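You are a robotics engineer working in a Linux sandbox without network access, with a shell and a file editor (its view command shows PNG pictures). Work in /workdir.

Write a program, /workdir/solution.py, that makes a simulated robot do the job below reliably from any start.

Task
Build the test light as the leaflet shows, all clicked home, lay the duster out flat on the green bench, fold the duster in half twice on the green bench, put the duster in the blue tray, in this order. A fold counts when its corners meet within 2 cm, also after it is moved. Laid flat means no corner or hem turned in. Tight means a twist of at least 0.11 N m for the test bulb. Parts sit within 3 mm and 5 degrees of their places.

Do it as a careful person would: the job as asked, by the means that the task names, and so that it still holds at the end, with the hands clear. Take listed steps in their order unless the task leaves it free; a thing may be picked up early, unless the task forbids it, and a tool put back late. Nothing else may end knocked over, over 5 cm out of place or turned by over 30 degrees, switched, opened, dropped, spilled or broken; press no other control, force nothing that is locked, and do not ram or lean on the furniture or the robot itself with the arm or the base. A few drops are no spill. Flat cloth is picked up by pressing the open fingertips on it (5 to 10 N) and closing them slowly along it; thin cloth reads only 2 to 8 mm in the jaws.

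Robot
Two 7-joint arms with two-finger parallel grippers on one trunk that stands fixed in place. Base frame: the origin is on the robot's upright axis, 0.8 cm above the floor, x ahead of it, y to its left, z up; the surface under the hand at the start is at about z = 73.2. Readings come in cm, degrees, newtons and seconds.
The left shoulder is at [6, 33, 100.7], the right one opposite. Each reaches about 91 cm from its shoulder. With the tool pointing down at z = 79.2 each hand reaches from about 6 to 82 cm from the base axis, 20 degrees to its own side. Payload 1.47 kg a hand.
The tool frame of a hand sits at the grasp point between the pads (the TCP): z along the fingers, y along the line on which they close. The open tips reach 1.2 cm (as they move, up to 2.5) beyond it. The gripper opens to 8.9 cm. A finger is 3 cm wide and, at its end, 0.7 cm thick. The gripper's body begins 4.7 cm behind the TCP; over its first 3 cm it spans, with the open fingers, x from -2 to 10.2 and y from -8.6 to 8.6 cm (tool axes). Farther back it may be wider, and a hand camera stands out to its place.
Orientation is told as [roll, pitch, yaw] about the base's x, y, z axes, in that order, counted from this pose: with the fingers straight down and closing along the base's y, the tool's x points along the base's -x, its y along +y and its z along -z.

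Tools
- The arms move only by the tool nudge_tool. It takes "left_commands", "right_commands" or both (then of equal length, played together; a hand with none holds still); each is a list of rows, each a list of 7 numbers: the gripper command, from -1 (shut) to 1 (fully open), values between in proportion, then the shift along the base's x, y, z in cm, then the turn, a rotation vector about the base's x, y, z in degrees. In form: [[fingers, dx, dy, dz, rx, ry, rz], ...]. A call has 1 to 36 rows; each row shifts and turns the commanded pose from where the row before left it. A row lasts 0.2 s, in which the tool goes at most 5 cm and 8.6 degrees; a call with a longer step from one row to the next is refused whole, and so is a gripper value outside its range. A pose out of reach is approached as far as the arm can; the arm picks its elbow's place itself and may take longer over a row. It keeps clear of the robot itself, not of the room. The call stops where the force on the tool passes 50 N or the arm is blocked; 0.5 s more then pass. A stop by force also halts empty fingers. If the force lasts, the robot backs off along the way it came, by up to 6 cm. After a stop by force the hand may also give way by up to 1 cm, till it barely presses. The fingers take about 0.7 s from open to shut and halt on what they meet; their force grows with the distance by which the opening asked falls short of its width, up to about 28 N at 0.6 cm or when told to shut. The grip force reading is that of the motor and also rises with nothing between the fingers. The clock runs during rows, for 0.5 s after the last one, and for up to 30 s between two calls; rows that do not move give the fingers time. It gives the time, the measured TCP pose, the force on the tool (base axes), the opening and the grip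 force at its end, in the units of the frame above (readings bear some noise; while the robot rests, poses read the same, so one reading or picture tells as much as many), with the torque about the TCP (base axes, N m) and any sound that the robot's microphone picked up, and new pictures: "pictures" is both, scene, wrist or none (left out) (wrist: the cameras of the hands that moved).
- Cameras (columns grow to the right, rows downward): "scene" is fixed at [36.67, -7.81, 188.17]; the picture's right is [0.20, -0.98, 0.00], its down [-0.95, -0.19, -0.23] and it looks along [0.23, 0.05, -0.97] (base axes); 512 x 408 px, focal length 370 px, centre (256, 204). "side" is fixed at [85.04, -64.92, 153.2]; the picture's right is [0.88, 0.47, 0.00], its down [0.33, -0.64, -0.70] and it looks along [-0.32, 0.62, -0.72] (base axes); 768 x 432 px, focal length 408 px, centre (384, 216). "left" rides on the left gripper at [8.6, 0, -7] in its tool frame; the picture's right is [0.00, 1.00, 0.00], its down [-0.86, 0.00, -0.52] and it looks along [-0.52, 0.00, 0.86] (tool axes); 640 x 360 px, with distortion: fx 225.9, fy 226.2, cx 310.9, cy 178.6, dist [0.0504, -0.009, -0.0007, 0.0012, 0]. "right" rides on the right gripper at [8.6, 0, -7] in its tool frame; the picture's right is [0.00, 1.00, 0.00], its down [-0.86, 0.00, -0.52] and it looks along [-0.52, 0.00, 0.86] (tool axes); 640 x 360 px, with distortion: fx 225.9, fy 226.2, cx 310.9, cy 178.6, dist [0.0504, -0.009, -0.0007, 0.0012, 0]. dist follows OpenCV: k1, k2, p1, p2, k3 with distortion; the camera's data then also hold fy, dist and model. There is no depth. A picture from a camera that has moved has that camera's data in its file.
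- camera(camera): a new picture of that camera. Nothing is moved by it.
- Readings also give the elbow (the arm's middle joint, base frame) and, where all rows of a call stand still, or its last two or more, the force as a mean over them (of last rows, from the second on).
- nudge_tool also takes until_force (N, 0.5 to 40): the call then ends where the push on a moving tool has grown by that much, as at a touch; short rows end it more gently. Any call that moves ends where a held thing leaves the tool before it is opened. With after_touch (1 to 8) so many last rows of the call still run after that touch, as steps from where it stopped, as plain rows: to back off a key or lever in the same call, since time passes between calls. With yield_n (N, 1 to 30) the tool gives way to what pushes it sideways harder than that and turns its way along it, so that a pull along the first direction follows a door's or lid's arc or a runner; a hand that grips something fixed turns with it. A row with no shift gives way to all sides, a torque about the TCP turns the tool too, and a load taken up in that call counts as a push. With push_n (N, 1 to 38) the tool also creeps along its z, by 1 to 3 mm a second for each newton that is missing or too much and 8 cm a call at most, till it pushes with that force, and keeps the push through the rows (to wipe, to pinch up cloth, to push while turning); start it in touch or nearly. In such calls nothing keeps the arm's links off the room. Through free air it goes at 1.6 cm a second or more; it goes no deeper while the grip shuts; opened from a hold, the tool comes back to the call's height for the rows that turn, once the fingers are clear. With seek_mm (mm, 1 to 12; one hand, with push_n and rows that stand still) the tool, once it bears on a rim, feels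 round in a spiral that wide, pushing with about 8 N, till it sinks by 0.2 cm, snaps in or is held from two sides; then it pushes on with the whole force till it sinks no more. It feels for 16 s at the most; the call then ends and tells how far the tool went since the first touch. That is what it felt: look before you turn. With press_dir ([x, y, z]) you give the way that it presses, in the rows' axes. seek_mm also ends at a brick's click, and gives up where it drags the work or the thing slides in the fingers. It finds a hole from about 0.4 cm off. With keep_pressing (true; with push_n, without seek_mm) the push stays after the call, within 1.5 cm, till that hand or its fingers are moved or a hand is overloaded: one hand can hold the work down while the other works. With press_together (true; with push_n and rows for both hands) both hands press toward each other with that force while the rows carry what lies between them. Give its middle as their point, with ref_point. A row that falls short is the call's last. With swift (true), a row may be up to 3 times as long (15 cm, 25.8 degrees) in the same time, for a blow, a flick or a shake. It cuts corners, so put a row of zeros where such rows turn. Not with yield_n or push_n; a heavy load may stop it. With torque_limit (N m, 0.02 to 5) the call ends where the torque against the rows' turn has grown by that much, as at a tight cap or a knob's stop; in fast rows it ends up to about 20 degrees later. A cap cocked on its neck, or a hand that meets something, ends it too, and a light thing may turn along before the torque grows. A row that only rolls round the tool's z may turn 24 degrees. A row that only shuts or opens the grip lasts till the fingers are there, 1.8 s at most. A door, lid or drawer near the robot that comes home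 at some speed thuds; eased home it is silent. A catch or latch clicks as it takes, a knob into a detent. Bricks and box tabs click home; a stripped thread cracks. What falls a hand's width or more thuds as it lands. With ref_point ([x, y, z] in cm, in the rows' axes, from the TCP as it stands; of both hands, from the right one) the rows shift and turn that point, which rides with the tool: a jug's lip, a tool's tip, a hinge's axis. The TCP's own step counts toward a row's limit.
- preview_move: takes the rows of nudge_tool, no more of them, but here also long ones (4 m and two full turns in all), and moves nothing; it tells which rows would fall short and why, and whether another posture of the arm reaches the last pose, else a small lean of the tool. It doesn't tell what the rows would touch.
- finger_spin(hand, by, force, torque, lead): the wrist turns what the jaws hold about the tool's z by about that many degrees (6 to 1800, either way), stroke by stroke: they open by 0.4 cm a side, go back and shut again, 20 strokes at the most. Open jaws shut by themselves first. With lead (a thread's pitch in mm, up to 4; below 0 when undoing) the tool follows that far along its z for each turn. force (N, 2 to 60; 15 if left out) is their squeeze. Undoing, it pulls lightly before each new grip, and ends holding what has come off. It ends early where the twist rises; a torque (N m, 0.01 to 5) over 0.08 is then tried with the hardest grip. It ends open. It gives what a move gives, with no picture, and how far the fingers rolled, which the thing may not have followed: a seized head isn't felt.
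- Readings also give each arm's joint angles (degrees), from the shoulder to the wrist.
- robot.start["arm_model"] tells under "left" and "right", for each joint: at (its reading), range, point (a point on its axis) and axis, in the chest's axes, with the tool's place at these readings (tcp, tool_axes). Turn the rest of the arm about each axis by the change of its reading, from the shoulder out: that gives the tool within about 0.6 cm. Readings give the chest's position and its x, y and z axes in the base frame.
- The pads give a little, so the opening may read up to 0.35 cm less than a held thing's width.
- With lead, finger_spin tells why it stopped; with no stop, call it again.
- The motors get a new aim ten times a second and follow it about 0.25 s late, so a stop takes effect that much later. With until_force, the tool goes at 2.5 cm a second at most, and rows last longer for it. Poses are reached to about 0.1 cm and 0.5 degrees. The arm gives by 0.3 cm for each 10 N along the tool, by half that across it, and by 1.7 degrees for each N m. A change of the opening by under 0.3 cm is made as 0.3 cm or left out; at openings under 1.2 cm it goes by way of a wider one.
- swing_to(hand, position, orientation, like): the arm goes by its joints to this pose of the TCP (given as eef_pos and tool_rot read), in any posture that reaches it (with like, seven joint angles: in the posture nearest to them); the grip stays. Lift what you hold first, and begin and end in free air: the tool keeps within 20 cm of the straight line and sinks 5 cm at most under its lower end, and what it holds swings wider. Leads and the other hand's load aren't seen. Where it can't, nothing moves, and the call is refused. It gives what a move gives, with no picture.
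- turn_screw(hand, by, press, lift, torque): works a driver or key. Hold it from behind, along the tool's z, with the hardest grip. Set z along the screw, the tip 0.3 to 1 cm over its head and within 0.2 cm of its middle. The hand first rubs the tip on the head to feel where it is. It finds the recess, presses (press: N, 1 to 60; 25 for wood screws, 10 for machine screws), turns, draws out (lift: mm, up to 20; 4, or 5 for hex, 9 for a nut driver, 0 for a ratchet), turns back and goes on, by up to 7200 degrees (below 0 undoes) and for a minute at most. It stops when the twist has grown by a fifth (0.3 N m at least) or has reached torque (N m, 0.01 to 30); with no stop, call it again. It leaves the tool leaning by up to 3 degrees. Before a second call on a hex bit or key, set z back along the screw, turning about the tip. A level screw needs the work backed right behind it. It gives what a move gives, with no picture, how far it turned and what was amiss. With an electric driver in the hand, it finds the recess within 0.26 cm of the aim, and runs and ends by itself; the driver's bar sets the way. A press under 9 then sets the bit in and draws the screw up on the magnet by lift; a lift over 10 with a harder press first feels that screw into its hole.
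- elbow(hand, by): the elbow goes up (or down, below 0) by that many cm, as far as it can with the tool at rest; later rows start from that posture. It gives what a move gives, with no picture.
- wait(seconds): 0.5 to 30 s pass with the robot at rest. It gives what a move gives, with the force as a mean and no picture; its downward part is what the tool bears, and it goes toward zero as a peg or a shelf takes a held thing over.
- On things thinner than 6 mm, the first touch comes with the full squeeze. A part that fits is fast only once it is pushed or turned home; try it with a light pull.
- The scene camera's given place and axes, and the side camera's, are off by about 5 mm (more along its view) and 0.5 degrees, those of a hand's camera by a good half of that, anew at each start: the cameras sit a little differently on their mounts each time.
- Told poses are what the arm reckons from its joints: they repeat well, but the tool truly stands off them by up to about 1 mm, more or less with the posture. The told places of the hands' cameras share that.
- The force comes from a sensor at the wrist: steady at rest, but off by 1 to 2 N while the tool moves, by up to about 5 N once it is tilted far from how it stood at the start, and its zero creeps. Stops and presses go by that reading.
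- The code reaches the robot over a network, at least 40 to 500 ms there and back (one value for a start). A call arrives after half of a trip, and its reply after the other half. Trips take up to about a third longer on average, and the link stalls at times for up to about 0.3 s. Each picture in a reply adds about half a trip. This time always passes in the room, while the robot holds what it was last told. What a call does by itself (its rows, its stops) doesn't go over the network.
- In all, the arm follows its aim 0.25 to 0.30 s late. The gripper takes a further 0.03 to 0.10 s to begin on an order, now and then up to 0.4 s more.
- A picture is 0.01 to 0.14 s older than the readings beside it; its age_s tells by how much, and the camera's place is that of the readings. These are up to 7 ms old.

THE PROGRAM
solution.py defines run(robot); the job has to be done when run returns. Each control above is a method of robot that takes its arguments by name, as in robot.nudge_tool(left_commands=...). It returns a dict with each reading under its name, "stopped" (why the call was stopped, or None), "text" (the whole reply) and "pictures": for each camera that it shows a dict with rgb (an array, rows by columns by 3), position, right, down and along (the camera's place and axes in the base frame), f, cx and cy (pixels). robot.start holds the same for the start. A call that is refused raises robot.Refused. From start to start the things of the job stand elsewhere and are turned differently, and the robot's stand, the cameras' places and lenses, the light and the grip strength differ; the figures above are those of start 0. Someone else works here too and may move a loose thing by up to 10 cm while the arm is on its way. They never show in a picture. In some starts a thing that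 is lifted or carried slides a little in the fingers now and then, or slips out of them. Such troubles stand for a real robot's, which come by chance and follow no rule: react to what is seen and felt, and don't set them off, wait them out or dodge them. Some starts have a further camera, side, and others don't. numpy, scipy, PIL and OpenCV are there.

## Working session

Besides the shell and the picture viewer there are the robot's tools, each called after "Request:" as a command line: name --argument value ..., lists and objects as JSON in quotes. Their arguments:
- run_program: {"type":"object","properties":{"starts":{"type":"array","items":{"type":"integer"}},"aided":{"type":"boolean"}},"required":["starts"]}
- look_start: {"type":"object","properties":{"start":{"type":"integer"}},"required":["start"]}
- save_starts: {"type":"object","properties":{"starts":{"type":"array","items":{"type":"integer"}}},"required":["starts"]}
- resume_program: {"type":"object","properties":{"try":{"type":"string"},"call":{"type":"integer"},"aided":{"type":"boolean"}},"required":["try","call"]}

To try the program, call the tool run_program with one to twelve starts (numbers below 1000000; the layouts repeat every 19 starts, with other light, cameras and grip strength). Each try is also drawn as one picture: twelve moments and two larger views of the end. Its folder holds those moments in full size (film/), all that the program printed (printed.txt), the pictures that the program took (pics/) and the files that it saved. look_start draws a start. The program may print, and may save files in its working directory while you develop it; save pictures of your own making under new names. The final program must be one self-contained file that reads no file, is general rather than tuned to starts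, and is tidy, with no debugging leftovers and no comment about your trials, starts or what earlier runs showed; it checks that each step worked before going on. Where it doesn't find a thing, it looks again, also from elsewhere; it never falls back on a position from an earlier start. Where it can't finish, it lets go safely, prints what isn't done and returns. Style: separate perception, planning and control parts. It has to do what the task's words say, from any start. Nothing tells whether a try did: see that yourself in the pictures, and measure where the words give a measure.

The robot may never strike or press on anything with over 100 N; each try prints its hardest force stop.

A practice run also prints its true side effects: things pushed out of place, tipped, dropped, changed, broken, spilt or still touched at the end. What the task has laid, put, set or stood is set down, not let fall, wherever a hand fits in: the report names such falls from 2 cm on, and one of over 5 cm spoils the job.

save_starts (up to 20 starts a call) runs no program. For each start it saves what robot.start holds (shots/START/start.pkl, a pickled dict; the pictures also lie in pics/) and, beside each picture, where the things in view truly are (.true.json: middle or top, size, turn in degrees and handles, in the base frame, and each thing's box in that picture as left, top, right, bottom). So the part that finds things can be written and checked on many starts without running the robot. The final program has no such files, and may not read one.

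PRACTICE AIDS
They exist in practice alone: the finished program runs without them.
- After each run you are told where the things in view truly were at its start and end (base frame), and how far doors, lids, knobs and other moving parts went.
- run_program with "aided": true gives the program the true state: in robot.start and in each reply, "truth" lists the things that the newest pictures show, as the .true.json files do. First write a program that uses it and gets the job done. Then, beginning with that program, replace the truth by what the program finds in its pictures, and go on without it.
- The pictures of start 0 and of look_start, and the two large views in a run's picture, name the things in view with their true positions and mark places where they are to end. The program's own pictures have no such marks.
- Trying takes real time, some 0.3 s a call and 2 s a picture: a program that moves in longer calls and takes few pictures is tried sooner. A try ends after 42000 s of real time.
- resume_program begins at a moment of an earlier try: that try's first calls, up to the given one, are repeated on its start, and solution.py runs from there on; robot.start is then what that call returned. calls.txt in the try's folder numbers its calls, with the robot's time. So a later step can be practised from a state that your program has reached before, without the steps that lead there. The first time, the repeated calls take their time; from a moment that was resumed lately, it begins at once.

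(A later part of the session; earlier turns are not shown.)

Request:
run_program --starts '[167,168,176,177,178,179,180,181,182,183,185,187]' --aided true

```text
start 167: the program ran to its end; ended at 363 s after 193 calls; force stops 0; side effects: none; picture: runs/176_start167/film.png
truly, at the start (base frame, cm): skirt ring middle [40.3, -15.8, 73.9], turned 154.0 degrees; bulb holder middle [47.6, -14.9, 75.0], turned 41.0 degrees; test bulb middle [71.5, -17.4, 74.9], turned -80.0 degrees; switch module middle [42.3, 3.6, 74.2], turned 33.0 degrees; fuse bridge middle [72.3, 3.3, 73.7], turned 74.0 degrees; pilot neon middle [53.0, -0.2, 73.7], turned -151.0 degrees; probe terminal middle [78.1, 6.5, 73.7], turned 135.0 degrees; duster middle [60.0, 13.0, 75.1], its own corners [[52.0, 18.4, 73.1], [55.0, 9.6, 73.1], [57.7, 8.0, 77.9], [62.5, 18.9, 73.1]], 23% lying open; green bench top [68.7, -27.0, 73.0], turned -97.0 degrees; blue tray top [62.6, 47.8, 73.4], turned -97.0 degrees; solder reel middle [53.9, -37.3, 77.3], turned -97.0 degrees; folded beige shorts middle [50.4, -39.4, 75.4], turned -96.0 degrees; folded beige shorts middle [48.3, -40.7, 73.8], turned -98.0 degrees; red tape middle [46.5, -44.9, 77.2], turned -97.0 degrees; dish middle [71.6, -45.4, 74.1], turned -97.0 degrees; leaflet middle [91.9, -2.4, 86.3], turned -96.0 degrees
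truly, at the end (base frame, cm): skirt ring middle [40.3, -15.8, 73.9], turned 154.0 degrees; bulb holder middle [47.6, -14.9, 75.0], turned 41.0 degrees; test bulb middle [71.5, -17.4, 74.9], turned -80.0 degrees; switch module middle [42.3, 3.6, 74.2], turned 33.0 degrees; fuse bridge middle [72.3, 3.3, 73.7], turned 74.0 degrees; pilot neon middle [51.6, -6.7, 73.7], turned 122.0 degrees; probe terminal middle [78.1, 6.5, 73.7], turned 135.0 degrees; duster middle [62.7, 45.1, 74.5], its own corners [[56.1, 42.8, 73.7], [56.1, 42.8, 73.5], [56.1, 42.6, 73.5], [56.3, 43.2, 73.9]], 17% lying open; green bench top [68.7, -27.0, 73.0], turned -97.0 degrees; blue tray top [62.6, 47.8, 73.4], turned -97.0 degrees; blue tray middle [62.6, 47.8, 74.4], turned -97.0 degrees; red tape middle [46.5, -44.9, 77.2], turned -97.0 degrees; folded beige shorts middle [50.4, -39.4, 75.4], turned -96.0 degrees; solder reel middle [53.9, -37.3, 77.3], turned -97.0 degrees; folded beige shorts middle [48.3, -40.7, 73.8], turned -98.0 degrees; dish middle [71.6, -45.4, 74.1], turned -97.0 degrees
The duster: there is no room to drag it; looking again.

start 168: the program ran to its end; ended at 861 s after 442 calls; force stops 0; side effects: wl switch on the floor; picture: runs/176_start168/film.png
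truly, at the start (base frame, cm): skirt ring middle [36.4, 0.4, 75.1], turned -64.0 degrees; bulb holder middle [54.6, 24.3, 76.2], turned 142.0 degrees; test bulb middle [41.4, 13.3, 76.0], turned 180.0 degrees; switch module middle [35.3, 30.5, 75.3], turned 71.0 degrees; fuse bridge middle [44.9, 21.2, 74.9], turned 59.0 degrees; pilot neon middle [65.0, 25.9, 74.9], turned 72.0 degrees; probe terminal middle [67.9, 19.6, 74.9], turned -24.0 degrees; duster middle [48.5, 39.1, 75.7], its own corners [[38.8, 40.5, 74.2], [46.3, 34.9, 74.3], [50.8, 37.5, 77.3], [50.8, 50.3, 74.4]], 29% lying open; green bench top [67.2, -4.9, 74.2], turned -78.0 degrees; blue tray top [36.8, 63.7, 74.6], turned -78.0 degrees; solder reel middle [56.6, -19.5, 78.5], turned -78.0 degrees; folded beige shorts middle [54.0, -22.7, 76.6], turned -76.0 degrees; folded beige shorts middle [52.5, -24.6, 74.9], turned -79.0 degrees; red tape middle [52.1, -29.2, 78.3], turned -78.0 degrees; blue tray middle [36.8, 63.7, 75.6], turned -78.0 degrees; dish middle [76.0, -21.4, 75.3], turned -78.0 degrees
truly, at the end (base frame, cm): skirt ring middle [36.4, 0.4, 75.1], turned -64.0 degrees; bulb holder middle [55.3, 23.9, 76.2], turned 128.0 degrees; test bulb middle [41.4, 13.3, 76.0], turned 180.0 degrees; fuse bridge middle [44.3, 20.4, 74.9], turned 76.0 degrees; pilot neon middle [65.4, 25.8, 74.9], turned -18.0 degrees; probe terminal middle [67.9, 19.6, 74.9], turned -24.0 degrees; duster middle [33.3, 41.4, 74.4], its own corners [[22.1, 32.2, 72.8], [21.4, 32.8, 74.0], [47.7, 37.9, 75.0], [47.8, 38.0, 74.2]], 51% lying open; green bench top [67.2, -4.9, 74.2], turned -78.0 degrees; blue tray top [36.8, 63.7, 74.6], turned -78.0 degrees; red tape middle [52.1, -29.2, 78.3], turned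 -78.0 degrees; folded beige shorts middle [54.0, -22.7, 76.6], turned -76.0 degrees; folded beige shorts middle [52.5, -24.6, 74.9], turned -79.0 degrees; solder reel middle [56.6, -19.5, 78.5], turned -78.0 degrees; blue tray middle [36.8, 63.7, 75.6], turned -78.0 degrees; dish middle [76.0, -21.4, 75.3], turned -78.0 degrees; grey shorts middle [68.0, -62.5, 77.5], its own corners (two of the hem, then the upper outer ends) [[63.3, -62.4, 74.3], [67.0, -74.9, 74.3], [77.2, -72.6, 74.7], [76.5, -57.5, 74.4]], the middle of its top edge [71.6, -69.4, 74.3], 18% lying open
The duster: there is no room to drag it; looking again.
The duster: its hem wasn't caught well; looking again.

start 176: the program ran to its end; ended at 358 s after 208 calls; force stops 0; side effects: none; picture: runs/176_start176/film.png
truly, at the start (base frame, cm): skirt ring middle [34.1, -12.0, 75.3], turned -160.0 degrees; bulb holder middle [29.0, -4.1, 76.4], turned -80.0 degrees; test bulb middle [33.4, 5.0, 76.3], turned -70.0 degrees; switch module middle [57.0, -8.7, 75.5], turned -85.0 degrees; fuse bridge middle [56.2, 11.4, 75.1], turned 114.0 degrees; pilot neon middle [35.3, -5.8, 75.1], turned -128.0 degrees; probe terminal middle [56.9, -20.8, 75.1], turned -84.0 degrees; duster middle [44.5, 18.4, 76.1], its own corners [[37.2, 25.3, 76.3], [37.8, 15.9, 74.4], [40.6, 6.2, 77.2], [52.0, 22.4, 74.4]], 33% lying open; green bench top [56.7, -27.3, 74.4], turned -94.0 degrees; blue tray top [46.3, 47.0, 74.8], turned -94.0 degrees; blue tray middle [46.3, 47.0, 75.8], turned -94.0 degrees; solder reel middle [42.4, -38.4, 78.7], turned -94.0 degrees; leaflet middle [73.6, -11.8, 87.6], turned -103.0 degrees; folded beige shorts middle [39.0, -40.8, 76.8], turned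 -92.0 degrees; folded beige shorts middle [37.1, -42.1, 75.1], turned -95.0 degrees; red tape middle [35.4, -46.5, 78.5], turned -94.0 degrees
truly, at the end (base frame, cm): skirt ring middle [34.1, -12.0, 75.3], turned -160.0 degrees; bulb holder middle [29.0, -4.1, 76.4], turned -80.0 degrees; test bulb middle [37.9, -0.1, 76.3], turned 110.0 degrees; switch module middle [57.0, -8.7, 75.5], turned -85.0 degrees; fuse bridge middle [59.8, 10.4, 75.1], turned 146.0 degrees; pilot neon middle [35.3, -5.8, 75.1], turned -128.0 degrees; probe terminal middle [56.9, -20.8, 75.1], turned -84.0 degrees; duster middle [47.1, 46.3, 75.0], its own corners [[39.5, 41.2, 74.9], [39.9, 40.6, 75.0], [39.6, 40.8, 75.0], [39.8, 40.8, 74.8]], 26% lying open; green bench top [56.7, -27.3, 74.4], turned -94.0 degrees; blue tray top [46.3, 47.0, 74.8], turned -94.0 degrees; red tape middle [35.4, -46.5, 78.5], turned -94.0 degrees; solder reel middle [42.4, -38.4, 78.7], turned -94.0 degrees; blue tray middle [46.3, 47.0, 75.8], turned -94.0 degrees; folded beige shorts middle [39.0, -40.8, 76.8], turned -92.0 degrees; folded beige shorts middle [37.1, -42.1, 75.1], turned -95.0 degrees; dish middle [60.5, -45.6, 75.5], turned -94.0 degrees

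start 177: the program ran to its end; ended at 368 s after 204 calls; force stops 0; side effects: none; picture: runs/176_start177/film.png
truly, at the start (base frame, cm): skirt ring middle [47.5, -4.3, 75.8], turned 3.0 degrees; bulb holder middle [40.4, -2.6, 76.9], turned -11.0 degrees; test bulb middle [72.0, 1.7, 76.8], turned 21.0 degrees; switch module middle [41.1, -23.0, 76.0], turned 96.0 degrees; fuse bridge middle [62.0, 1.8, 75.6], turned -10.0 degrees; pilot neon middle [47.3, 10.0, 75.6], turned 140.0 degrees; probe terminal middle [36.1, -18.9, 75.6], turned -36.0 degrees; duster middle [52.6, 18.7, 76.7], its own corners [[45.4, 25.4, 74.9], [49.7, 16.0, 75.0], [53.0, 5.6, 78.5], [63.3, 25.9, 74.9]], 36% lying open; green bench top [67.9, -27.5, 74.9], turned -87.0 degrees; blue tray top [49.5, 45.3, 75.3], turned -87.0 degrees; blue tray middle [49.5, 45.3, 76.3], turned -87.0 degrees; solder reel middle [55.0, -40.1, 79.2], turned -87.0 degrees; folded beige shorts middle [51.9, -42.8, 77.3], turned -86.0 degrees
truly, at the end (base frame, cm): skirt ring middle [47.5, -4.3, 75.8], turned 3.0 degrees; bulb holder middle [40.4, -2.6, 76.9], turned -11.0 degrees; test bulb middle [72.0, 1.7, 76.8], turned 21.0 degrees; switch module middle [41.1, -23.0, 76.0], turned 96.0 degrees; fuse bridge middle [62.1, 1.3, 75.6], turned -5.0 degrees; pilot neon middle [45.5, -2.0, 75.6], turned 123.0 degrees; probe terminal middle [36.1, -18.9, 75.6], turned -36.0 degrees; duster middle [50.2, 45.5, 75.6], its own corners [[44.3, 38.5, 75.8], [44.2, 38.7, 75.8], [44.4, 38.3, 75.3], [44.1, 39.4, 75.9]], 26% lying open; green bench top [67.9, -27.5, 74.9], turned -87.0 degrees; blue tray top [49.5, 45.3, 75.3], turned -87.0 degrees; red tape middle [48.9,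 -48.9, 79.0], turned -87.0 degrees; folded beige shorts middle [51.9, -42.8, 77.3], turned -86.0 degrees; folded beige shorts middle [50.1, -44.4, 75.6], turned -89.0 degrees; solder reel middle [55.0, -40.1, 79.2], turned -87.0 degrees; blue tray middle [49.5, 45.3, 76.3], turned -87.0 degrees; dish middle [73.8, -45.2, 76.0], turned -87.0 degrees

start 178: the program ran to its end; ended at 425 s after 219 calls; force stops 0; side effects: none; picture: runs/176_start178/film.png
truly, at the start (base frame, cm): skirt ring middle [47.0, 3.4, 75.5], turned 119.0 degrees; bulb holder middle [46.3, -4.8, 76.6], turned 66.0 degrees; test bulb middle [66.3, 1.5, 76.4], turned -125.0 degrees; switch module middle [52.9, -5.7, 75.7], turned 42.0 degrees; fuse bridge middle [78.1, -13.1, 75.3], turned 59.0 degrees; pilot neon middle [70.1, -20.6, 75.3], turned -152.0 degrees; probe terminal middle [70.7, -11.9, 75.3], turned -110.0 degrees; duster middle [55.4, 21.6, 76.4], its own corners [[44.8, 24.7, 74.7], [52.3, 17.6, 74.7], [59.9, 9.3, 75.8], [58.6, 29.7, 74.7]], 32% lying open; green bench top [77.3, -24.1, 74.6], turned -79.0 degrees; blue tray top [48.9, 45.3, 75.0], turned -79.0 degrees; red tape middle [61.4, -48.0, 78.7], turned -79.0 degrees; blue tray middle [48.9, 45.3, 76.0], turned -79.0 degrees; folded beige shorts middle [63.5, -41.6, 77.0], turned -78.0 degrees; folded beige shorts middle [61.9, -43.4, 75.3], turned -81.0 degrees; grey shorts middle [76.3, -81.7, 77.9], its own corners (two of the hem, then the upper outer ends) [[71.7, -81.5, 74.7], [74.9, -94.2, 74.7], [85.2, -92.1, 75.1], [84.9, -77.0, 74.8]], the middle of its top edge [79.7, -88.8, 74.7], 18% lying open; solder reel middle [66.2, -38.4, 78.9], turned -79.0 degrees
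truly, at the end (base frame, cm): skirt ring middle [46.9, 0.8, 75.5], turned 146.0 degrees; bulb holder middle [46.3, -4.8, 76.6], turned 66.0 degrees; test bulb middle [66.3, 1.5, 76.4], turned -125.0 degrees; switch module middle [52.9, -5.7, 75.7], turned 42.0 degrees; fuse bridge middle [78.1, -13.1, 75.3], turned 59.0 degrees; pilot neon middle [70.1, -20.6, 75.3], turned -152.0 degrees; probe terminal middle [70.7, -11.9, 75.3], turned -110.0 degrees; duster middle [49.7, 45.6, 75.4], its own corners [[45.2, 37.2, 75.1], [44.2, 38.4, 75.1], [44.5, 37.9, 75.0], [44.7, 38.2, 75.6]], 26% lying open; green bench top [77.3, -24.1, 74.6], turned -79.0 degrees; blue tray top [48.9, 45.3, 75.0], turned -79.0 degrees; blue tray middle [48.9, 45.3, 76.0], turned -79.0 degrees; red tape middle [61.4, -48.0, 78.7], turned -79.0 degrees; folded beige shorts middle [63.5, -41.6, 77.0], turned -78.0 degrees; folded beige shorts middle [61.9, -43.4, 75.3], turned -81.0 degrees; solder reel middle [66.2, -38.4, 78.9], turned -79.0 degrees
The duster: stopped in row 2 (left hand): the arm was blocked; the commanded pose is now the measured one; looking again.

start 179: the program ran to its end; ended at 441 s after 239 calls; force stops 0; side effects: none; picture: runs/176_start179/film.png
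truly, at the start (base frame, cm): skirt ring middle [42.4, 8.3, 74.8], turned 146.0 degrees; bulb holder middle [40.4, -16.7, 75.9], turned 95.0 degrees; test bulb middle [59.8, -1.3, 75.8], turned 77.0 degrees; switch module middle [43.1, -6.6, 75.0], turned -167.0 degrees; fuse bridge middle [72.6, -8.4, 74.6], turned -174.0 degrees; pilot neon middle [74.3, -25.4, 74.6], turned -142.0 degrees; probe terminal middle [64.0, 7.9, 74.6], turned -40.0 degrees; duster middle [51.1, 13.9, 75.8], its own corners [[43.7, 21.1, 74.0], [48.2, 12.1, 74.1], [53.3, 9.7, 77.0], [55.9, 21.2, 73.9]], 29% lying open; green bench top [66.9, -23.2, 73.9], turned -88.0 degrees; blue tray top [48.8, 49.6, 74.3], turned -88.0 degrees; red tape middle [47.7, -44.5, 78.0], turned -88.0 degrees; grey shorts middle [57.6, -80.1, 77.2], its own corners (two of the hem, then the upper outer ends) [[53.0, -79.2, 74.0], [54.4, -92.2, 74.0], [64.9, -91.6, 74.4], [66.8, -76.7, 74.1]], the middle of its top edge [59.9, -87.5, 74.0], 18% lying open; folded beige shorts middle [50.7, -38.5, 76.3], turned -86.0 degrees; solder reel middle [53.9, -35.8, 78.2], turned -88.0 degrees; folded beige shorts middle [48.9, -40.0, 74.6], turned -89.0 degrees; blue tray middle [48.8, 49.6, 75.3], turned -88.0 degrees
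truly, at the end (base frame, cm): skirt ring middle [41.3, 3.8, 74.8], turned -167.0 degrees; bulb holder middle [40.4, -16.7, 75.9], turned 95.0 degrees; test bulb middle [59.8, -1.3, 75.8], turned 77.0 degrees; switch module middle [43.1, -6.6, 75.0], turned -167.0 degrees; fuse bridge middle [72.6, -8.4, 74.6], turned -174.0 degrees; pilot neon middle [74.3, -25.4, 74.6], turned -142.0 degrees; probe terminal middle [71.9, 16.1, 74.6], turned -135.0 degrees; duster middle [49.6, 48.3, 74.5], its own corners [[42.1, 43.4, 74.6], [41.9, 43.1, 74.5], [41.8, 43.3, 74.4], [42.3, 43.3, 74.3]], 26% lying open; green bench top [66.9, -23.2, 73.9], turned -88.0 degrees; blue tray top [48.8, 49.6, 74.3], turned -88.0 degrees; red tape middle [47.7, -44.5, 78.0], turned -88.0 degrees; blue tray middle [48.8, 49.6, 75.3], turned -88.0 degrees; folded beige shorts middle [50.7, -38.5, 76.3], turned -86.0 degrees; solder reel middle [53.9, -35.8, 78.2], turned -88.0 degrees; folded beige shorts middle [48.9, -40.0, 74.6], turned -89.0 degrees; dish middle [72.6, -41.0, 75.0], turned -88.0 degrees

start 180: the program ran to its end; ended at 313 s after 187 calls; force stops 0; side effects: none; picture: runs/176_start180/film.png
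truly, at the start (base frame, cm): skirt ring middle [46.0, -1.6, 74.8], turned -144.0 degrees; bulb holder middle [36.9, -9.4, 75.9], turned 153.0 degrees; test bulb middle [67.5, -9.0, 75.8], turned -64.0 degrees; switch module middle [44.0, 12.4, 75.0], turned -145.0 degrees; fuse bridge middle [73.1, -0.4, 74.6], turned 132.0 degrees; pilot neon middle [60.5, -20.3, 74.6], turned 128.0 degrees; probe terminal middle [68.5, -22.6, 74.6], turned 56.0 degrees; duster middle [60.7, 22.8, 75.8], its own corners [[53.8, 29.5, 74.6], [56.8, 21.3, 74.2], [60.6, 17.7, 77.4], [65.5, 29.3, 73.9]], 26% lying open; green bench top [63.3, -26.4, 73.9], turned -104.0 degrees; blue tray top [66.3, 48.5, 74.3], turned -104.0 degrees; solder reel middle [47.3, -34.9, 78.2], turned -104.0 degrees; folded beige shorts middle [43.5, -36.6, 76.3], turned -103.0 degrees; folded beige shorts middle [41.4, -37.6, 74.6], turned -105.0 degrees; red tape middle [39.0, -41.6, 78.1], turned -104.0 degrees
truly, at the end (base frame, cm): skirt ring middle [46.0, -1.6, 74.8], turned -144.0 degrees; bulb holder middle [36.9, -9.4, 75.9], turned 153.0 degrees; test bulb middle [67.5, -9.0, 75.8], turned -64.0 degrees; switch module middle [42.4, 12.4, 75.0], turned -132.0 degrees; fuse bridge middle [73.1, -0.4, 74.6], turned 132.0 degrees; pilot neon middle [60.5, -20.3, 74.6], turned 128.0 degrees; probe terminal middle [68.5, -22.6, 74.6], turned 56.0 degrees; duster middle [66.6, 47.9, 74.6], its own corners [[58.5, 43.9, 75.5], [59.6, 44.4, 74.9], [58.2, 43.6, 74.3], [59.0, 44.0, 75.4]], 26% lying open; green bench top [63.3, -26.4, 73.9], turned -104.0 degrees; blue tray top [66.3, 48.5, 74.3], turned -104.0 degrees; red tape middle [39.0, -41.6, 78.1], turned -104.0 degrees; solder reel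 middle [47.3, -34.9, 78.2], turned -104.0 degrees; blue tray middle [66.3, 48.5, 75.3], turned -104.0 degrees; folded beige shorts middle [43.5, -36.6, 76.3], turned -103.0 degrees; folded beige shorts middle [41.4, -37.6, 74.6], turned -105.0 degrees; dish middle [63.9, -45.1, 75.0], turned -104.0 degrees

start 181: the program ran to its end; ended at 343 s after 183 calls; force stops 0; side effects: none; picture: runs/176_start181/film.png
truly, at the start (base frame, cm): skirt ring middle [42.9, -14.4, 75.4], turned -165.0 degrees; bulb holder middle [73.3, -5.7, 76.5], turned 55.0 degrees; test bulb middle [46.6, 0.5, 76.5], turned 160.0 degrees; switch module middle [69.5, -13.2, 75.7], turned 115.0 degrees; fuse bridge middle [62.4, 3.1, 75.2], turned 36.0 degrees; pilot neon middle [49.5, -9.0, 75.2], turned 156.0 degrees; probe terminal middle [60.5, -23.7, 75.2], turned 92.0 degrees; duster middle [54.9, 20.9, 76.2], its own corners [[49.1, 29.4, 74.6], [50.1, 19.6, 74.7], [55.7, 14.1, 76.9], [60.2, 25.5, 74.6]], 30% lying open; green bench top [65.2, -29.4, 74.5], turned -98.0 degrees; blue tray top [61.2, 45.5, 74.9], turned -98.0 degrees; grey shorts middle [45.4, -83.5, 77.9], its own corners (two of the hem, then the upper outer ends) [[41.1, -81.8, 74.7], [40.1, -94.8, 74.7], [50.4, -96.2, 75.1], [55.1, -81.9, 74.8]], the middle of its top edge [46.4, -91.3, 74.7], 18% lying open; red tape middle [42.4, -46.7, 78.7], turned -98.0 degrees; dish middle [67.5, -47.9, 75.6], turned -98.0 degrees; solder reel middle [50.1, -39.3, 78.9], turned -98.0 degrees; folded beige shorts middle [46.5, -41.3, 76.9], turned -97.0 degrees; folded beige shorts middle [44.5, -42.5, 75.3], turned -100.0 degrees
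truly, at the end (base frame, cm): skirt ring middle [42.9, -14.4, 75.4], turned -165.0 degrees; bulb holder middle [73.3, -5.7, 76.5], turned 55.0 degrees; test bulb middle [48.5, -1.4, 76.5], turned -60.0 degrees; switch module middle [69.5, -13.2, 75.7], turned 115.0 degrees; fuse bridge middle [63.0, 2.1, 75.2], turned 8.0 degrees; pilot neon middle [49.5, -9.0, 75.2], turned 156.0 degrees; probe terminal middle [60.5, -23.7, 75.2], turned 92.0 degrees; duster middle [62.0, 44.7, 75.2], its own corners [[54.1, 39.8, 75.2], [54.1, 40.2, 75.1], [54.1, 39.9, 75.0], [54.3, 40.1, 75.4]], 26% lying open; green bench top [65.2, -29.4, 74.5], turned -98.0 degrees; blue tray top [61.2, 45.5, 74.9], turned -98.0 degrees; red tape middle [42.4, -46.7, 78.7], turned -98.0 degrees; blue tray middle [61.2, 45.5, 75.9], turned -98.0 degrees; folded beige shorts middle [46.5, -41.3, 76.9], turned -97.0 degrees; solder reel middle [50.1, -39.3, 78.9], turned -98.0 degrees; folded beige shorts middle [44.5, -42.5, 75.3], turned -100.0 degrees; dish middle [67.5, -47.9, 75.6], turned -98.0 degrees

start 182: the program ran to its end; ended at 403 s after 204 calls; force stops 0; side effects: none; picture: runs/176_start182/film.png
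truly, at the start (base frame, cm): skirt ring middle [35.9, -21.2, 75.4], turned 96.0 degrees; bulb holder middle [44.4, -2.1, 76.5], turned -153.0 degrees; test bulb middle [34.5, -3.5, 76.4], turned 70.0 degrees; switch module middle [68.8, -32.8, 75.7], turned 175.0 degrees; fuse bridge middle [61.7, -29.8, 75.2], turned 31.0 degrees; pilot neon middle [65.5, -24.1, 75.2], turned 109.0 degrees; probe terminal middle [40.8, -16.2, 75.2], turned 130.0 degrees; duster middle [57.9, 16.5, 76.0], its own corners [[50.1, 24.4, 75.4], [51.9, 14.6, 74.7], [54.8, 2.4, 76.9], [66.1, 21.0, 74.6]], 36% lying open; green bench top [59.5, -35.9, 74.5], turned -101.0 degrees; blue tray top [59.2, 39.1, 74.9], turned -101.0 degrees; solder reel middle [43.9, -45.1, 78.8], turned -101.0 degrees; folded beige shorts middle [40.2, -46.9, 76.9], turned -100.0 degrees; folded beige shorts middle [38.0, -48.0, 75.3], turned -103.0 degrees; red tape middle [35.8, -52.1, 78.7], turned -101.0 degrees; blue tray middle [59.2, 39.1, 75.9], turned -101.0 degrees
truly, at the end (base frame, cm): skirt ring middle [35.9, -21.2, 75.4], turned 96.0 degrees; bulb holder middle [44.3, -2.2, 76.5], turned -150.0 degrees; test bulb middle [34.3, -4.6, 76.4], turned 44.0 degrees; switch module middle [68.8, -32.8, 75.7], turned 175.0 degrees; fuse bridge middle [61.7, -29.8, 75.2], turned 31.0 degrees; pilot neon middle [65.5, -24.1, 75.2], turned 109.0 degrees; probe terminal middle [40.8, -16.2, 75.2], turned 130.0 degrees; duster middle [59.8, 39.7, 75.2], its own corners [[53.9, 47.0, 75.1], [53.9, 46.9, 75.2], [54.0, 46.6, 75.4], [54.3, 46.2, 75.6]], 26% lying open; green bench top [59.5, -35.9, 74.5], turned -101.0 degrees; blue tray top [59.2, 39.1, 74.9], turned -101.0 degrees; red tape middle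 [35.8, -52.1, 78.7], turned -101.0 degrees; blue tray middle [59.2, 39.1, 75.9], turned -101.0 degrees; solder reel middle [43.9, -45.1, 78.8], turned -101.0 degrees; folded beige shorts middle [40.2, -46.9, 76.9], turned -100.0 degrees; folded beige shorts middle [38.0, -48.0, 75.3], turned -103.0 degrees; dish middle [60.8, -54.6, 75.6], turned -101.0 degrees

start 183: the program ran to its end; ended at 386 s after 209 calls; force stops 0; side effects: none; picture: runs/176_start183/film.png
truly, at the start (base frame, cm): skirt ring middle [38.7, -24.3, 74.6], turned -28.0 degrees; bulb holder middle [60.7, -13.9, 75.7], turned -117.0 degrees; test bulb middle [69.2, -13.1, 75.6], turned 78.0 degrees; switch module middle [48.0, -17.3, 74.8], turned -175.0 degrees; fuse bridge middle [55.5, 4.9, 74.4], turned 29.0 degrees; pilot neon middle [69.2, -2.9, 74.4], turned -84.0 degrees; probe terminal middle [38.8, -2.8, 74.4], turned 172.0 degrees; duster middle [53.1, 16.5, 75.3], its own corners [[43.3, 20.3, 73.8], [48.2, 11.2, 73.8], [52.7, 5.4, 73.8], [59.4, 22.8, 73.8]], 35% lying open; green bench top [69.0, -25.7, 73.7], turned -79.0 degrees; blue tray top [40.4, 43.6, 74.1], turned -79.0 degrees; solder reel middle [58.0, -40.0, 78.0], turned -79.0 degrees; folded beige shorts middle [55.2, -43.2, 76.1], turned -78.0 degrees; folded beige shorts middle [53.7, -45.0, 74.4], turned -81.0 degrees; blue tray middle [40.4, 43.6, 75.1], turned -79.0 degrees; red tape middle [53.2, -49.6, 77.9], turned -79.0 degrees
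truly, at the end (base frame, cm): skirt ring middle [38.7, -24.3, 74.6], turned -28.0 degrees; bulb holder middle [60.7, -13.9, 75.7], turned -117.0 degrees; test bulb middle [69.2, -13.1, 75.6], turned 78.0 degrees; switch module middle [48.0, -17.3, 74.8], turned -175.0 degrees; fuse bridge middle [62.8, 4.3, 75.5], turned -80.0 degrees; pilot neon middle [69.2, -2.9, 74.4], turned -84.0 degrees; probe terminal middle [38.6, -4.3, 74.4], turned -97.0 degrees; duster middle [41.1, 43.6, 74.4], its own corners [[36.0, 35.7, 74.2], [36.2, 35.7, 74.3], [36.0, 35.9, 74.4], [36.9, 35.8, 74.1]], 26% lying open; green bench top [69.0, -25.7, 73.7], turned -79.0 degrees; blue tray top [40.4, 43.6, 74.1], turned -79.0 degrees; blue tray middle [40.4, 43.6, 75.1], turned -79.0 degrees; red tape middle [53.2, -49.6, 77.9], turned -79.0 degrees; folded beige shorts middle [55.2, -43.2, 76.1], turned -78.0 degrees; solder reel middle [58.0, -40.0, 78.0], turned -79.0 degrees; folded beige shorts middle [53.7, -45.0, 74.4], turned -81.0 degrees; dish middle [77.3, -42.4, 74.8], turned -79.0 degrees
The duster: stopped in row 23 (left hand): the arm was blocked (forearm on something outside); the commanded pose is now the measured one; looking again.

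start 185: the program ran to its end; ended at 421 s after 202 calls; force stops 0; side effects: none; picture: runs/176_start185/film.png
truly, at the start (base frame, cm): skirt ring middle [37.0, -24.7, 75.2], turned 80.0 degrees; bulb holder middle [64.5, -8.6, 76.3], turned -143.0 degrees; test bulb middle [70.1, -20.8, 76.2], turned 147.0 degrees; switch module middle [44.7, -21.5, 75.5], turned -136.0 degrees; fuse bridge middle [71.9, -13.7, 75.0], turned -174.0 degrees; pilot neon middle [58.8, -35.2, 75.0], turned -47.0 degrees; probe terminal middle [67.3, -30.9, 75.0], turned -88.0 degrees; duster middle [55.6, 7.5, 75.9], its own corners [[47.0, 13.5, 74.4], [50.4, 4.1, 74.4], [54.2, -4.2, 75.7], [63.9, 14.2, 74.4]], 32% lying open; green bench top [65.5, -41.6, 74.3], turned -94.0 degrees; blue tray top [55.8, 32.8, 74.7], turned -94.0 degrees; solder reel middle [51.2, -52.6, 78.7], turned -94.0 degrees; folded beige shorts middle [47.7, -55.0, 76.7], turned -93.0 degrees; folded beige shorts middle [45.8, -56.3, 75.1], turned -95.0 degrees; red tape middle [44.1, -60.6, 78.5], turned -94.0 degrees; dish middle [69.2, -59.9, 75.4], turned -94.0 degrees; blue tray middle [55.8, 32.8, 75.7], turned -94.0 degrees
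truly, at the end (base frame, cm): skirt ring middle [37.0, -24.7, 75.2], turned 80.0 degrees; bulb holder middle [65.4, -10.9, 76.3], turned 170.0 degrees; test bulb middle [70.1, -20.8, 76.2], turned 147.0 degrees; switch module middle [45.0, -13.8, 75.5], turned -136.0 degrees; fuse bridge middle [71.9, -13.7, 75.0], turned -174.0 degrees; pilot neon middle [58.8, -35.2, 75.0], turned -47.0 degrees; probe terminal middle [67.3, -30.9, 75.0], turned -88.0 degrees; duster middle [56.6, 30.9, 75.1], its own corners [[48.1, 27.4, 74.9], [48.1, 26.8, 74.9], [48.2, 27.5, 75.0], [49.1, 26.6, 74.8]], 26% lying open; green bench top [65.5, -41.6, 74.3], turned -94.0 degrees; blue tray top [55.8, 32.8, 74.7], turned -94.0 degrees; red tape middle [44.1, -60.6, 78.5], turned -94.0 degrees; blue tray middle [55.8, 32.8, 75.7], turned -94.0 degrees; folded beige shorts middle [47.7, -55.0, 76.7], turned -93.0 degrees; solder reel middle [51.2, -52.6, 78.7], turned -94.0 degrees; folded beige shorts middle [45.8, -56.3, 75.1], turned -95.0 degrees; dish middle [69.2, -59.9, 75.4], turned -94.0 degrees

start 187: the program ran to its end; ended at 857 s after 475 calls; force stops 0; side effects: wl switch on the floor; wl duster is still touched; picture: runs/176_start187/film.png
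truly, at the start (base frame, cm): skirt ring middle [36.4, 0.4, 74.7], turned -64.0 degrees; bulb holder middle [54.6, 24.3, 75.8], turned 142.0 degrees; test bulb middle [41.4, 13.3, 75.7], turned 180.0 degrees; switch module middle [35.3, 30.5, 75.0], turned 71.0 degrees; fuse bridge middle [44.9, 21.2, 74.5], turned 59.0 degrees; pilot neon middle [65.0, 25.9, 74.5], turned 72.0 degrees; probe terminal middle [67.9, 19.6, 74.5], turned -24.0 degrees; duster middle [48.5, 39.1, 75.4], its own corners [[38.8, 40.5, 73.9], [46.3, 34.9, 73.9], [50.8, 37.5, 76.9], [50.8, 50.3, 74.1]], 29% lying open; green bench top [67.2, -4.9, 73.8], turned -78.0 degrees; blue tray top [36.8, 63.7, 74.2], turned -78.0 degrees; solder reel middle [56.6, -19.5, 78.1], turned -78.0 degrees; folded beige shorts middle [54.0, -22.7, 76.2], turned -76.0 degrees; blue tray middle [36.8, 63.7, 75.2], turned -78.0 degrees; folded beige shorts middle [52.5, -24.5, 74.6], turned -79.0 degrees; red tape middle [52.1, -29.2, 78.0], turned -78.0 degrees
truly, at the end (base frame, cm): 
Looking for the tray: the tray isn't seen.
The duster: there is no room to drag it; looking again.
```

```bash
cd /workdir; ls runs | tail -3; ./dg.sh 175 | grep .; ./dg.sh $(ls runs | tail -1 | cut -c1-3) | grep .
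```

```text
176_start183
176_start185
176_start187
163(11) 0p  8f0: [0.17 0.17] f1=1.00 f1=1.50 [1.05] {#189 its hem wasn't caught well} f1=1.42 f1=0.99 [0.21] f2=1.94 f2=2.06 [0.32] f2=1.87 
167(15) 0p  5f0: {#87 there is no room to drag it} [0.15 0.15] f1=0.30 f1=0.35 [0.2] f2=0.62 f2=1.24 [0.32] f2=0.75! 
168(16) 0p  18f0: {#86 there is no room to drag it} {#112 heard: thud, thud} [0.0 0.16] {#139 its hem wasn't caught well} [0.16 0.16] f1=0.90 f1=1.52 f1=1.44 f1=1.47 f1=1.51 f1=1.47 f1=1.51 f1=1.47 f1=1.44 f1=1.51 {EXC TimeoutError('watchdog') [('prepare', 2329), ('drag', 1714), ('tra} 
176(5) 0p  5f0: [0.17 0.17] f1=0.41 f1=0.47 [0.23] f2=0.86 f2=0.94 [0.32] f2=0.73 
177(6) 0p  7f0: [0.14 0.14] f1=0.73 f1=0.65 [0.22] f2=1.27 f2=1.61 [0.32] f2=1.29 
178(7) 0p  7f0: {# 119 nudge_tool STOPPED stopped in row 2 (left hand): the arm was blo} {#119 stopped in row 2 (left hand): the arm was block} {# 120 nudge_tool STOPPED stopped in row 1 (left hand): the arm was blo} [0.14 0.14] f1=0.73 f1=0.86 [0.22] f2=1.84 f2=1.78 [0.32] f2=1.56 
179(8) 0p  9f0: [0.16 0.16] f1=0.81 f1=0.91 [0.2] f2=0.91 f2=0.92 [0.32] f2=0.51 
180(9) 0p  4f0: [0.15 0.15] f1=2.00 f1=1.92 [0.2] f2=1.88 f2=2.03 [0.32] f2=1.72 
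181(10) 0p  5f0: [0.15 0.15] f1=0.63 f1=0.59 [0.2] f2=0.52 f2=1.00 [0.33] f2=0.49 
182(11) 0p  7f0: [0.16 0.16] f1=0.94 [0.2] f2=1.10 f2=1.22 [0.32] f2=1.02 
183(12) 0p  7f0: [0.15 0.15] f1=1.32 [0.19] f2=1.24 [0.31] {# 201 nudge_tool STOPPED stopped in row 23 (left hand): the arm was bl} {#201 stopped in row 23 (left hand): the arm was bloc} {# 202 nudge_tool STOPPED stopped in row 3 (left hand): the arm was blo} f2=0.95 
185(14) 0p  5f0: [0.17 0.17] f1=1.46 f1=1.52 [0.19] f2=1.49 f2=1.53 [0.31] f2=1.29 
187(16) 0p  10f0: {#89 there is no room to drag it} {#115 heard: thud, thud} [0.17 0.17] f1=27.17 {EXC TimeoutError('watchdog') [('drag', 1716), ('move', 1652), ('move',} 
```

```bash
cd /workdir && grep -v "^#" runs/176_start168/log.txt | cut -c1-200 | tail -50; cat dev/trace.py | head -80
```

```text
 165 look 168 #86 f0 0.42 v23 0 a0.42 [-10.5  19.5] 
 251 PRINT #86 The duster: there is no room to drag it; looking again.
 272 look 168 #89 f0 0.42 v24 0 a0.41 [-10.4  19.5] 
 302 look 168 #98 f0 0.50 v25 0 a0.51 [-11.8  30.3] 
 326 look 168 #107 f0 0.72 v26 0 a0.71 [ 1.6 32.6] 
 350    #112 heard: thud, thud
 354 look 168 #116 f0 0.83 v27 0 a0.83 [-5.3 25.6] 
 382 look 168 #125 f0 0.96 v28 1 a0.97 [-3.3 27.3] 
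 410   at edge #133 [-23.5  43.1   1.8] [-24.   17.1   0. ] 5.2 4.8
 414   plan l+-17:0/20:-12>18r r+0:0/20:10>30 w0 c24
 429   scoop #137 l 0.0 0.16 y42 z 3.6 1.3
 439 PRINT #139 The duster: its hem wasn't caught well; looking again.
 449 look 168 #146 f0 0.96 v31 0 a0.98 [-10.4  30.3] 
 472 look 168 #155 f0 0.91 v32 0 a0.93 [-9.9 29.9] 
 502 look 168 #164 f0 0.96 v33 0 a0.97 [ 1.9 31. ] 
 531 look 168 #173 f0 0.94 v34 0 a0.96 [-6.5 25.8] 
 590 look 168 #182 f0 0.82 v35 0 a0.83 [ 4.3 23.6] 
 631 look 168 #191 f0 0.84 v36 0 a0.85 [-3.4 26. ] 
 651 look 168 #200 f0 0.85 v37 0 a0.86 [ 1.4 29.7] 
 671 look 168 #209 f0 0.94 v38 0 a0.95 [-5.3 26.1] 
 726 look 168 #218 f0 0.88 v39 0 a0.88 [ 4.  23.9] 
 746 look 168 #227 f0 0.98 v40 1 a0.99 [-3.3 29.7] 
 771   at edge #235 [-23.7  43.8  -0.1] [-23.9  16.4  -0.1] 4.7 4.6
 775   plan l+-17:0/20:-12>18r r+0:0/20:10>30 w0 c25
 787   scoop #239 l 0.16 0.16 y42 z 2.9 2.8
 792    elbow #241 l [-69 -22  39 169  14  41  57]
 835   hem #247 [-4. 29.] [[0.8, -0.4], [2.5, 0.1]] true [[0.4, 13.2, -0.2], [2.5, -13.7, -0.2]] [ 0.9 -0.   1. ] [-1.   0.   0.6]
 860 look 168 #253 f1 0.90 v45 1 a0.99 [ 3.7 28.7] [13.4 13.2] [27.2 28. ] [[-6.7, -6.0, -6.6, -6.3], [13.6, 13.3, -13.3, -13.5], [-0.2, 0.2, 0.6, -0.2]]
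 891 look 168 #262 f1 1.52 v46 1 a0.98 [-10.4  34. ] [11.3 13.2] [27.   8.2] [[-6.7, -6.0, -6.6, -6.4], [13.1, 13.4, -13.0, -13.2], [-1.4, -0.1, 0.6, -0.2]] oh1.4/0.9
 913 look 168 #271 f1 1.44 v47 1 a0.99 [-10.6  34.1] [11.9 13.2] [26.9 28.2] [[-6.7, -5.9, -6.5, -6.4], [12.9, 13.5, -13.1, -13.3], [-1.5, -0.4, 0.6, -0.2]] oh1.5/1.0
 933 look 168 #280 f1 1.44 v48 1 a0.99 [-10.6  34. ] [12.1 13.2] [27.  28.2] [[-6.7, -5.9, -6.5, -6.4], [12.9, 13.5, -13.1, -13.3], [-1.5, -0.4, 0.6, -0.2]] oh1.5/1.0
 953 look 168 #289 f1 1.47 v49 1 a0.98 [-10.5  34. ] [11.7 13.2] [26.9 28.4] [[-6.6, -5.9, -6.5, -6.4], [13.1, 13.6, -13.1, -13.2], [-1.5, -0.3, 0.6, -0.2]] oh1.4/1.1
 974 look 168 #298 f1 1.47 v50 1 a0.98 [-10.6  34. ] [11.4 13.2] [26.9 28.3] [[-6.6, -5.9, -6.5, -6.4], [13.1, 13.5, -13.1, -13.3], [-1.6, -0.4, 0.6, -0.2]] oh1.5/1.1
 994 look 168 #307 f1 1.51 v51 1 a0.99 [-10.6  34. ] [11.9 13.3] [26.9 28.2] [[-6.6, -5.8, -6.5, -6.4], [13.0, 13.5, -13.1, -13.3], [-1.6, -0.4, 0.6, -0.2]] oh1.5/1.1
1015 look 168 #316 f1 1.47 v52 1 a0.99 [-10.6  34.1] [12.  13.4] [27.  28.2] [[-6.6, -5.9, -6.5, -6.4], [13.0, 13.5, -13.2, -13.3], [-1.5, -0.3, 0.6, -0.2]] oh1.6/1.1
1035 look 168 #325 f1 1.47 v53 1 a0.99 [-10.6  34.1] [12.  13.3] [26.9 28.1] [[-6.6, -5.8, -6.5, -6.4], [13.0, 13.5, -13.2, -13.3], [-1.5, -0.3, 0.6, -0.2]] oh1.5/1.1
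1056 look 168 #334 f1 1.47 v54 1 a0.98 [-10.5  34. ] [11.3 13.3] [26.9 28. ] [[-6.5, -5.8, -6.5, -6.3], [13.1, 13.6, -13.1, -13.2], [-1.5, -0.3, 0.6, -0.2]] oh1.5/1.1
1077 look 168 #343 f1 1.47 v55 1 a0.99 [-10.5  34.1] [12.  13.4] [27.  28.2] [[-6.6, -5.8, -6.5, -6.3], [13.1, 13.5, -13.2, -13.3], [-1.6, -0.4, 0.6, -0.2]] oh1.5/1.1
1098 look 168 #352 f1 1.47 v56 1 a0.98 [-10.5  34. ] [11.4 13.3] [27.  28.1] [[-6.5, -5.8, -6.5, -6.3], [13.1, 13.6, -13.1, -13.3], [-1.6, -0.4, 0.6, -0.2]] oh1.5/1.1
1118 look 168 #361 f1 1.47 v57 1 a0.98 [-10.5  34. ] [11.4 13.3] [27. 28.] [[-6.7, -6.0, -6.3, -6.2], [13.1, 13.5, -13.2, -13.4], [-1.5, -0.3, 0.6, -0.2]] oh1.5/1.1
1138 look 168 #370 f1 1.51 v58 1 a0.98 [-10.6  34. ] [11.4 13.2] [26.9 28.2] [[-6.6, -5.9, -6.4, -6.4], [13.1, 13.6, -13.1, -13.3], [-1.7, -0.5, 0.6, -0.2]] oh1.5/1.1
1158 look 168 #379 f1 1.51 v59 1 a0.98 [-10.6  34. ] [11.3 13.2] [26.9 28.2] [[-6.6, -5.8, -6.4, -6.4], [13.0, 13.6, -13.1, -13.3], [-1.6, -0.4, 0.6, -0.2]] oh1.7/1.1
1178 look 168 #388 f1 1.47 v60 1 a0.98 [-10.6  34. ] [11.4 13.2] [27.  28.1] [[-6.5, -5.8, -6.4, -6.3], [13.2, 13.6, -13.1, -13.3], [-1.6, -0.4, 0.6, -0.2]] oh1.6/1.2
1197 look 168 #397 f1 1.47 v61 1 a0.98 [-10.6  34. ] [11.9 13.2] [26.9 28.1] [[-6.6, -5.9, -6.5, -6.4], [13.0, 13.4, -13.1, -13.4], [-1.6, -0.4, 0.6, -0.2]] oh1.6/1.1
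1217 look 168 #406 f1 1.47 v62 1 a0.99 [-10.6  34. ] [12.  13.2] [27.  28.2] [[-6.6, -5.9, -6.5, -6.4], [13.0, 13.5, -13.1, -13.3], [-1.6, -0.4, 0.6, -0.2]] oh1.6/1.1
1238 look 168 #415 f1 1.47 v63 1 a0.99 [-10.6  34. ] [12.1 13.4] [27.  28.3] [[-6.6, -5.9, -6.5, -6.4], [13.0, 13.5, -13.1, -13.3], [-1.6, -0.4, 0.6, -0.2]] oh1.6/1.1
1259 look 168 #424 f1 1.44 v64 1 a0.98 [-10.5  34. ] [11.4 13.2] [26.9 28.2] [[-6.6, -5.9, -6.4, -6.4], [13.1, 13.7, -13.1, -13.2], [-1.6, -0.5, 0.6, -0.2]] oh1.4/1.1
1280 look 168 #433 f1 1.51 v65 1 a0.98 [-10.6  34. ] [12.  13.4] [26.9 28.2] [[-6.6, -5.9, -6.5, -6.4], [13.0, 13.6, -13.1, -13.3], [-1.6, -0.4, 0.6, -0.2]] oh1.6/1.1
1301 look 168 #442 f1 1.51 v66 1 a0.98 [-10.6  34. ] [11.4 13.2] [27.  28.1] [[-6.6, -5.9, -6.4, -6.4], [13.0, 13.6, -13.2, -13.3], [-1.6, -0.4, 0.6, -0.2]] oh1.6/1.1
1303 EXC TimeoutError('watchdog') [('prepare', 2329), ('drag', 1714), ('travel', 1688), ('follow', 1701), ('swing', 1669), ('_logged', 2422)]
import traceback
def after(cls,name,fn):
    f=getattr(cls,name)
    def g(self,*a,**k):
        x=f(self,*a,**k)
        try: fn(self,x,*a,**k)
        except Exception as e: log('traceerr',name,repr(e))
        return x
    setattr(cls,name,g)
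def tr(p,h):
    t=TRUTH.get(TN[p])
    return '' if t is None else 'true %s t%d'%(apply(inverse(h.frame),t['centre']),t['tilt'])
def ps(p,P): return '%s t%.0f y%.0f'%(p.middle(P),tilt_of(P),bearing(-P[:3,2]) if abs(P[2,2])<.9 else bearing(P[:3,0]))
TAG=['init']
_print=print
def print(*a,**k):
    _print(*a,**k)
    if 'file' not in k: log('PRINT #%d'%_N[0],*a)
after(Hand,'view',lambda h,v:keep(v,TAG[0],frame=h.frame,side=h.side))
after(Link,'call',lambda L,r,*a,**k:heard(r) and log('   #%d'%_N[0],heard(r)))
after(Workcell,'calibrate',lambda c,x,h,a:log('cal #%d'%_N[0],h.side,(inverse(true_frame(shot_truth(start_id()%19)))@h.frame)[:3,3],(inverse(h.told_mount)@h.mount)[:3,3]))
after(Workcell,'survey',lambda c,x,h,w=False:log('survey #%d v%d'%(_N[0],_V[0]),w,[(p.name[-4:],*p.middle(P)[:2].round().astype(int).tolist()) for p,P in c.scene.poses.items() if p not in c.scene.fitted]))
after(Builder,'inspect',lambda b,x,p:log('inspect #%d v%d'%(_N[0],_V[0]),p.name[-6:],x,ps(p,b.scene.poses[p]),tr(p,b.hand)))
after(TransferPlanner,'step',lambda s,t,h:log(' plan',s.hand.side,t and '%.0f>%.0f w%.1f o%.1f grip%s to %s'%(180-tilt_of(t.start@t.grip),180-tilt_of(t.goal@t.grip),t.width,t.opening,t.grip[:3,3],t.goal[:2,3].round(1))))
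after(Builder,'take',lambda b,x,p,t:log(' took #%d'%_N[0],b.hand.opening))
_sd=Builder.set_down
def sd(b,p,place,seat):
    TAG[0]='held'; b.hand.view(); TAG[0]=p.name[-4:]; log(' over #%d v%d'%(_N[0],_V[0]),(b.hand.pose-place)[:3,3],tr(p,b.hand)); n=_N[0]; x=_sd(b,p,place,seat); log(' set',x,_N[0]-n,(b.hand.pose-place)[:3,3],b.hand.force); return x
Builder.set_down=sd
after(Builder,'latch_holder',lambda b,x,r:log(' latch #%d'%_N[0],x))
after(Builder,'press_home',lambda b,x,p:log(' pressed #%d'%_N[0],np.array(ZS[-3:])-ZS[-4]))
ZS=[]
after(Hand,'touch',lambda h,x,p,*a,**k:ZS.extend([p[2,3],h.pose[2,3]]))
after(Hand,'bear',lambda h,x,*a,**k:ZS.append(h.pose[2,3]))
TW=[]
after(Hand,'nudge',lambda h,x,*a,**k:TW.append(h.twist) if 'twist' in k else 'torque_limit' in k and log(' stroke #%d'%_N[0],x[:30]))
after(Builder,'wring',lambda b,x,*a:(log(' wring #%d'%_N[0],x,np.array(TW[-12:])),TW.clear()))
after(Hand,'bear',lambda h,x,f,*a,**k:f>100 and log('  bear #%d'%_N[0],f,h.force,h.pose[:3,3]))
def save_state(c,name,folder=None):
    pickle.dump(dict(hands=[(h.frame,h.mount,h.told_mount,h.is_calibrated,h.asked) for h in c.hands],parked=[h.side for h in c.parked],low=c.scene.low,high=c.scene.high,clutter=c.scene.clutter,poses={KIT.index(p):P for p,P in c.scene.poses.items()},fitted=[KIT.index(p) for p in c.scene.fitted],sounds=c.link.sounds,tray=c.scene.tray,folder=folder,call=_N[0]),open(name+'.state','wb')); folder or log('STATE',name,'#%d'%_N[0],'t%.0f'%c.link.reading['clock'])
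def load_state(robot,path):
    fix_start(robot); c=Workcell(Link(robot)); d=pickle.load(open(path,'rb'))
    for h,x in zip(c.hands,d['hands']): h.frame,h.mount,h.told_mount,h.is_calibrated,h.asked=x
    c.parked=[h for h in c.hands if h.side in d['parked']]; S=c.scene=Scene.__new__(Scene); S.low,S.high,S.clutter=d['low'],d['high'],d['clutter']; S.poses={KIT[i]:P for i,P in d['poses'].items()}; S.fitted=[KIT[i] for i in d['fitted']]; c.link.sounds+=d['sounds']; S.tray=d.get('tray'); c.folder=d.get('folder'); return c
after(Builder,'fit',lambda b,x,p:save_state(b.cell,p.name.split()[-1]))

def corners(F): return apply(inverse(F),TRUTH['duster']['own_corners'])
def gaps(F):
    C=corners(F); return np.sort([length(a-b) for a,b in itertools.combinations(C,2)])
_TOP=[0]; LAST=[None]
after(Hand,'view',lambda h,v:LAST.__setitem__(0,v))
def looked(f,d):
    v=LAST[0]; n=len(f.folds); half=(24,18,12)[n]; c=f.place if n==0 else d.middle; k=128/half; F=f.hand.frame
    im=v.sample(v.rgb,at_height(grid(c-half,c+half-1/k,1/k),f.level()))[::-1,::-1,::-1].copy(); C=corners(F)
    for i,p in enumerate(C): cv2.circle(im,(int((c[1]+half-p[1])*k),int((c[0]+half-p[0])*k)),2,[(0,0,255),(255,0,0),(0,0,0),(255,255,255)][i],1)
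    G=gaps(F); tag='%d #%d f%d %.2f'%(start_id(),_N[0],n,[TRUTH['duster']['lies_open'],G[1],G[-1]][n]); cv2.putText(im,tag,(3,250),0,.5,(255,255,255),1); cv2.imwrite('top%02d.png'%_TOP[0],im); _TOP[0]+=1
    more=''
    if n: A=d.axes(f.folds[0]); more='%s %s %s'%(np.diff(d.spans(A[0]))[[0,-1],0].round(1),np.diff(d.spans(A[1]))[[0,-1],0].round(1),np.r_[A@(C[:,:2]-d.middle).T,C.T[2:]].round(1).tolist())
    log('look',tag,'v%d'%_V[0],int(is_folded(d,f.folds) if n else is_flat(d,False)),'a%.2f'%(d.area/DUSTER_SIDE**2*2**n),d.middle.round(1),more,*(['oh%.1f/%.1f'%(f.scene.low[0]-d.ends(BACK,0)[0,0],-22.5-np.sort(C[:,0])[1])] if n and d.ends(BACK,0)[0,0]<-22 else []))
    save_state(f.cell,'c%d'%_N[0],{k:v for k,v in f.__dict__.items() if k not in('cell','scene','hand','planner')})
after(Folder,'look',looked)
after(Folder,'__init__',lambda f,x,c:log('folder #%d'%_N[0],f.place,f.scene.tray[:2,3],f.scene.low,f.scene.high))

def after_static(cls,name,fn):
    f=getattr(cls,name)
    def g(*a,**k):
        x=f(*a,**k)
        try: fn(x,*a,**k)
        except Exception as e: log('traceerr',name,repr(e))
        return x
    setattr(cls,name,staticmethod(g))
def near(h,n=1):
    C=corners(h.frame); p=apply(h.pose,[0,0,2.45]); return C[np.argsort(length(C-p))[:n]]
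def slid(t,x,st):
    if len(t.hands)>1: log('  at edge #%d'%_N[0],*[near(h)[0].round(1) for h in t.hands],*[h.read('wrist_force')[2] for h in t.hands])
after(Team,'slide',slid)
def hemlog(x,t,c,w):
    C=corners(t.hands[0].frame); C=C[C[:,2]<4]; C=C[np.argsort(-C[:,1])]
    log('  hem #%d'%_N[0],c.hem.round(),x.round(1).tolist(),'true',(C-at_height(c.hem,0)).round(1).tolist(),*([apply(inverse(h.pose),near(h)[0]).round(1) for h in t.hands] if w>20 else []))
after_static(Folder,'find_hem',hemlog)
```

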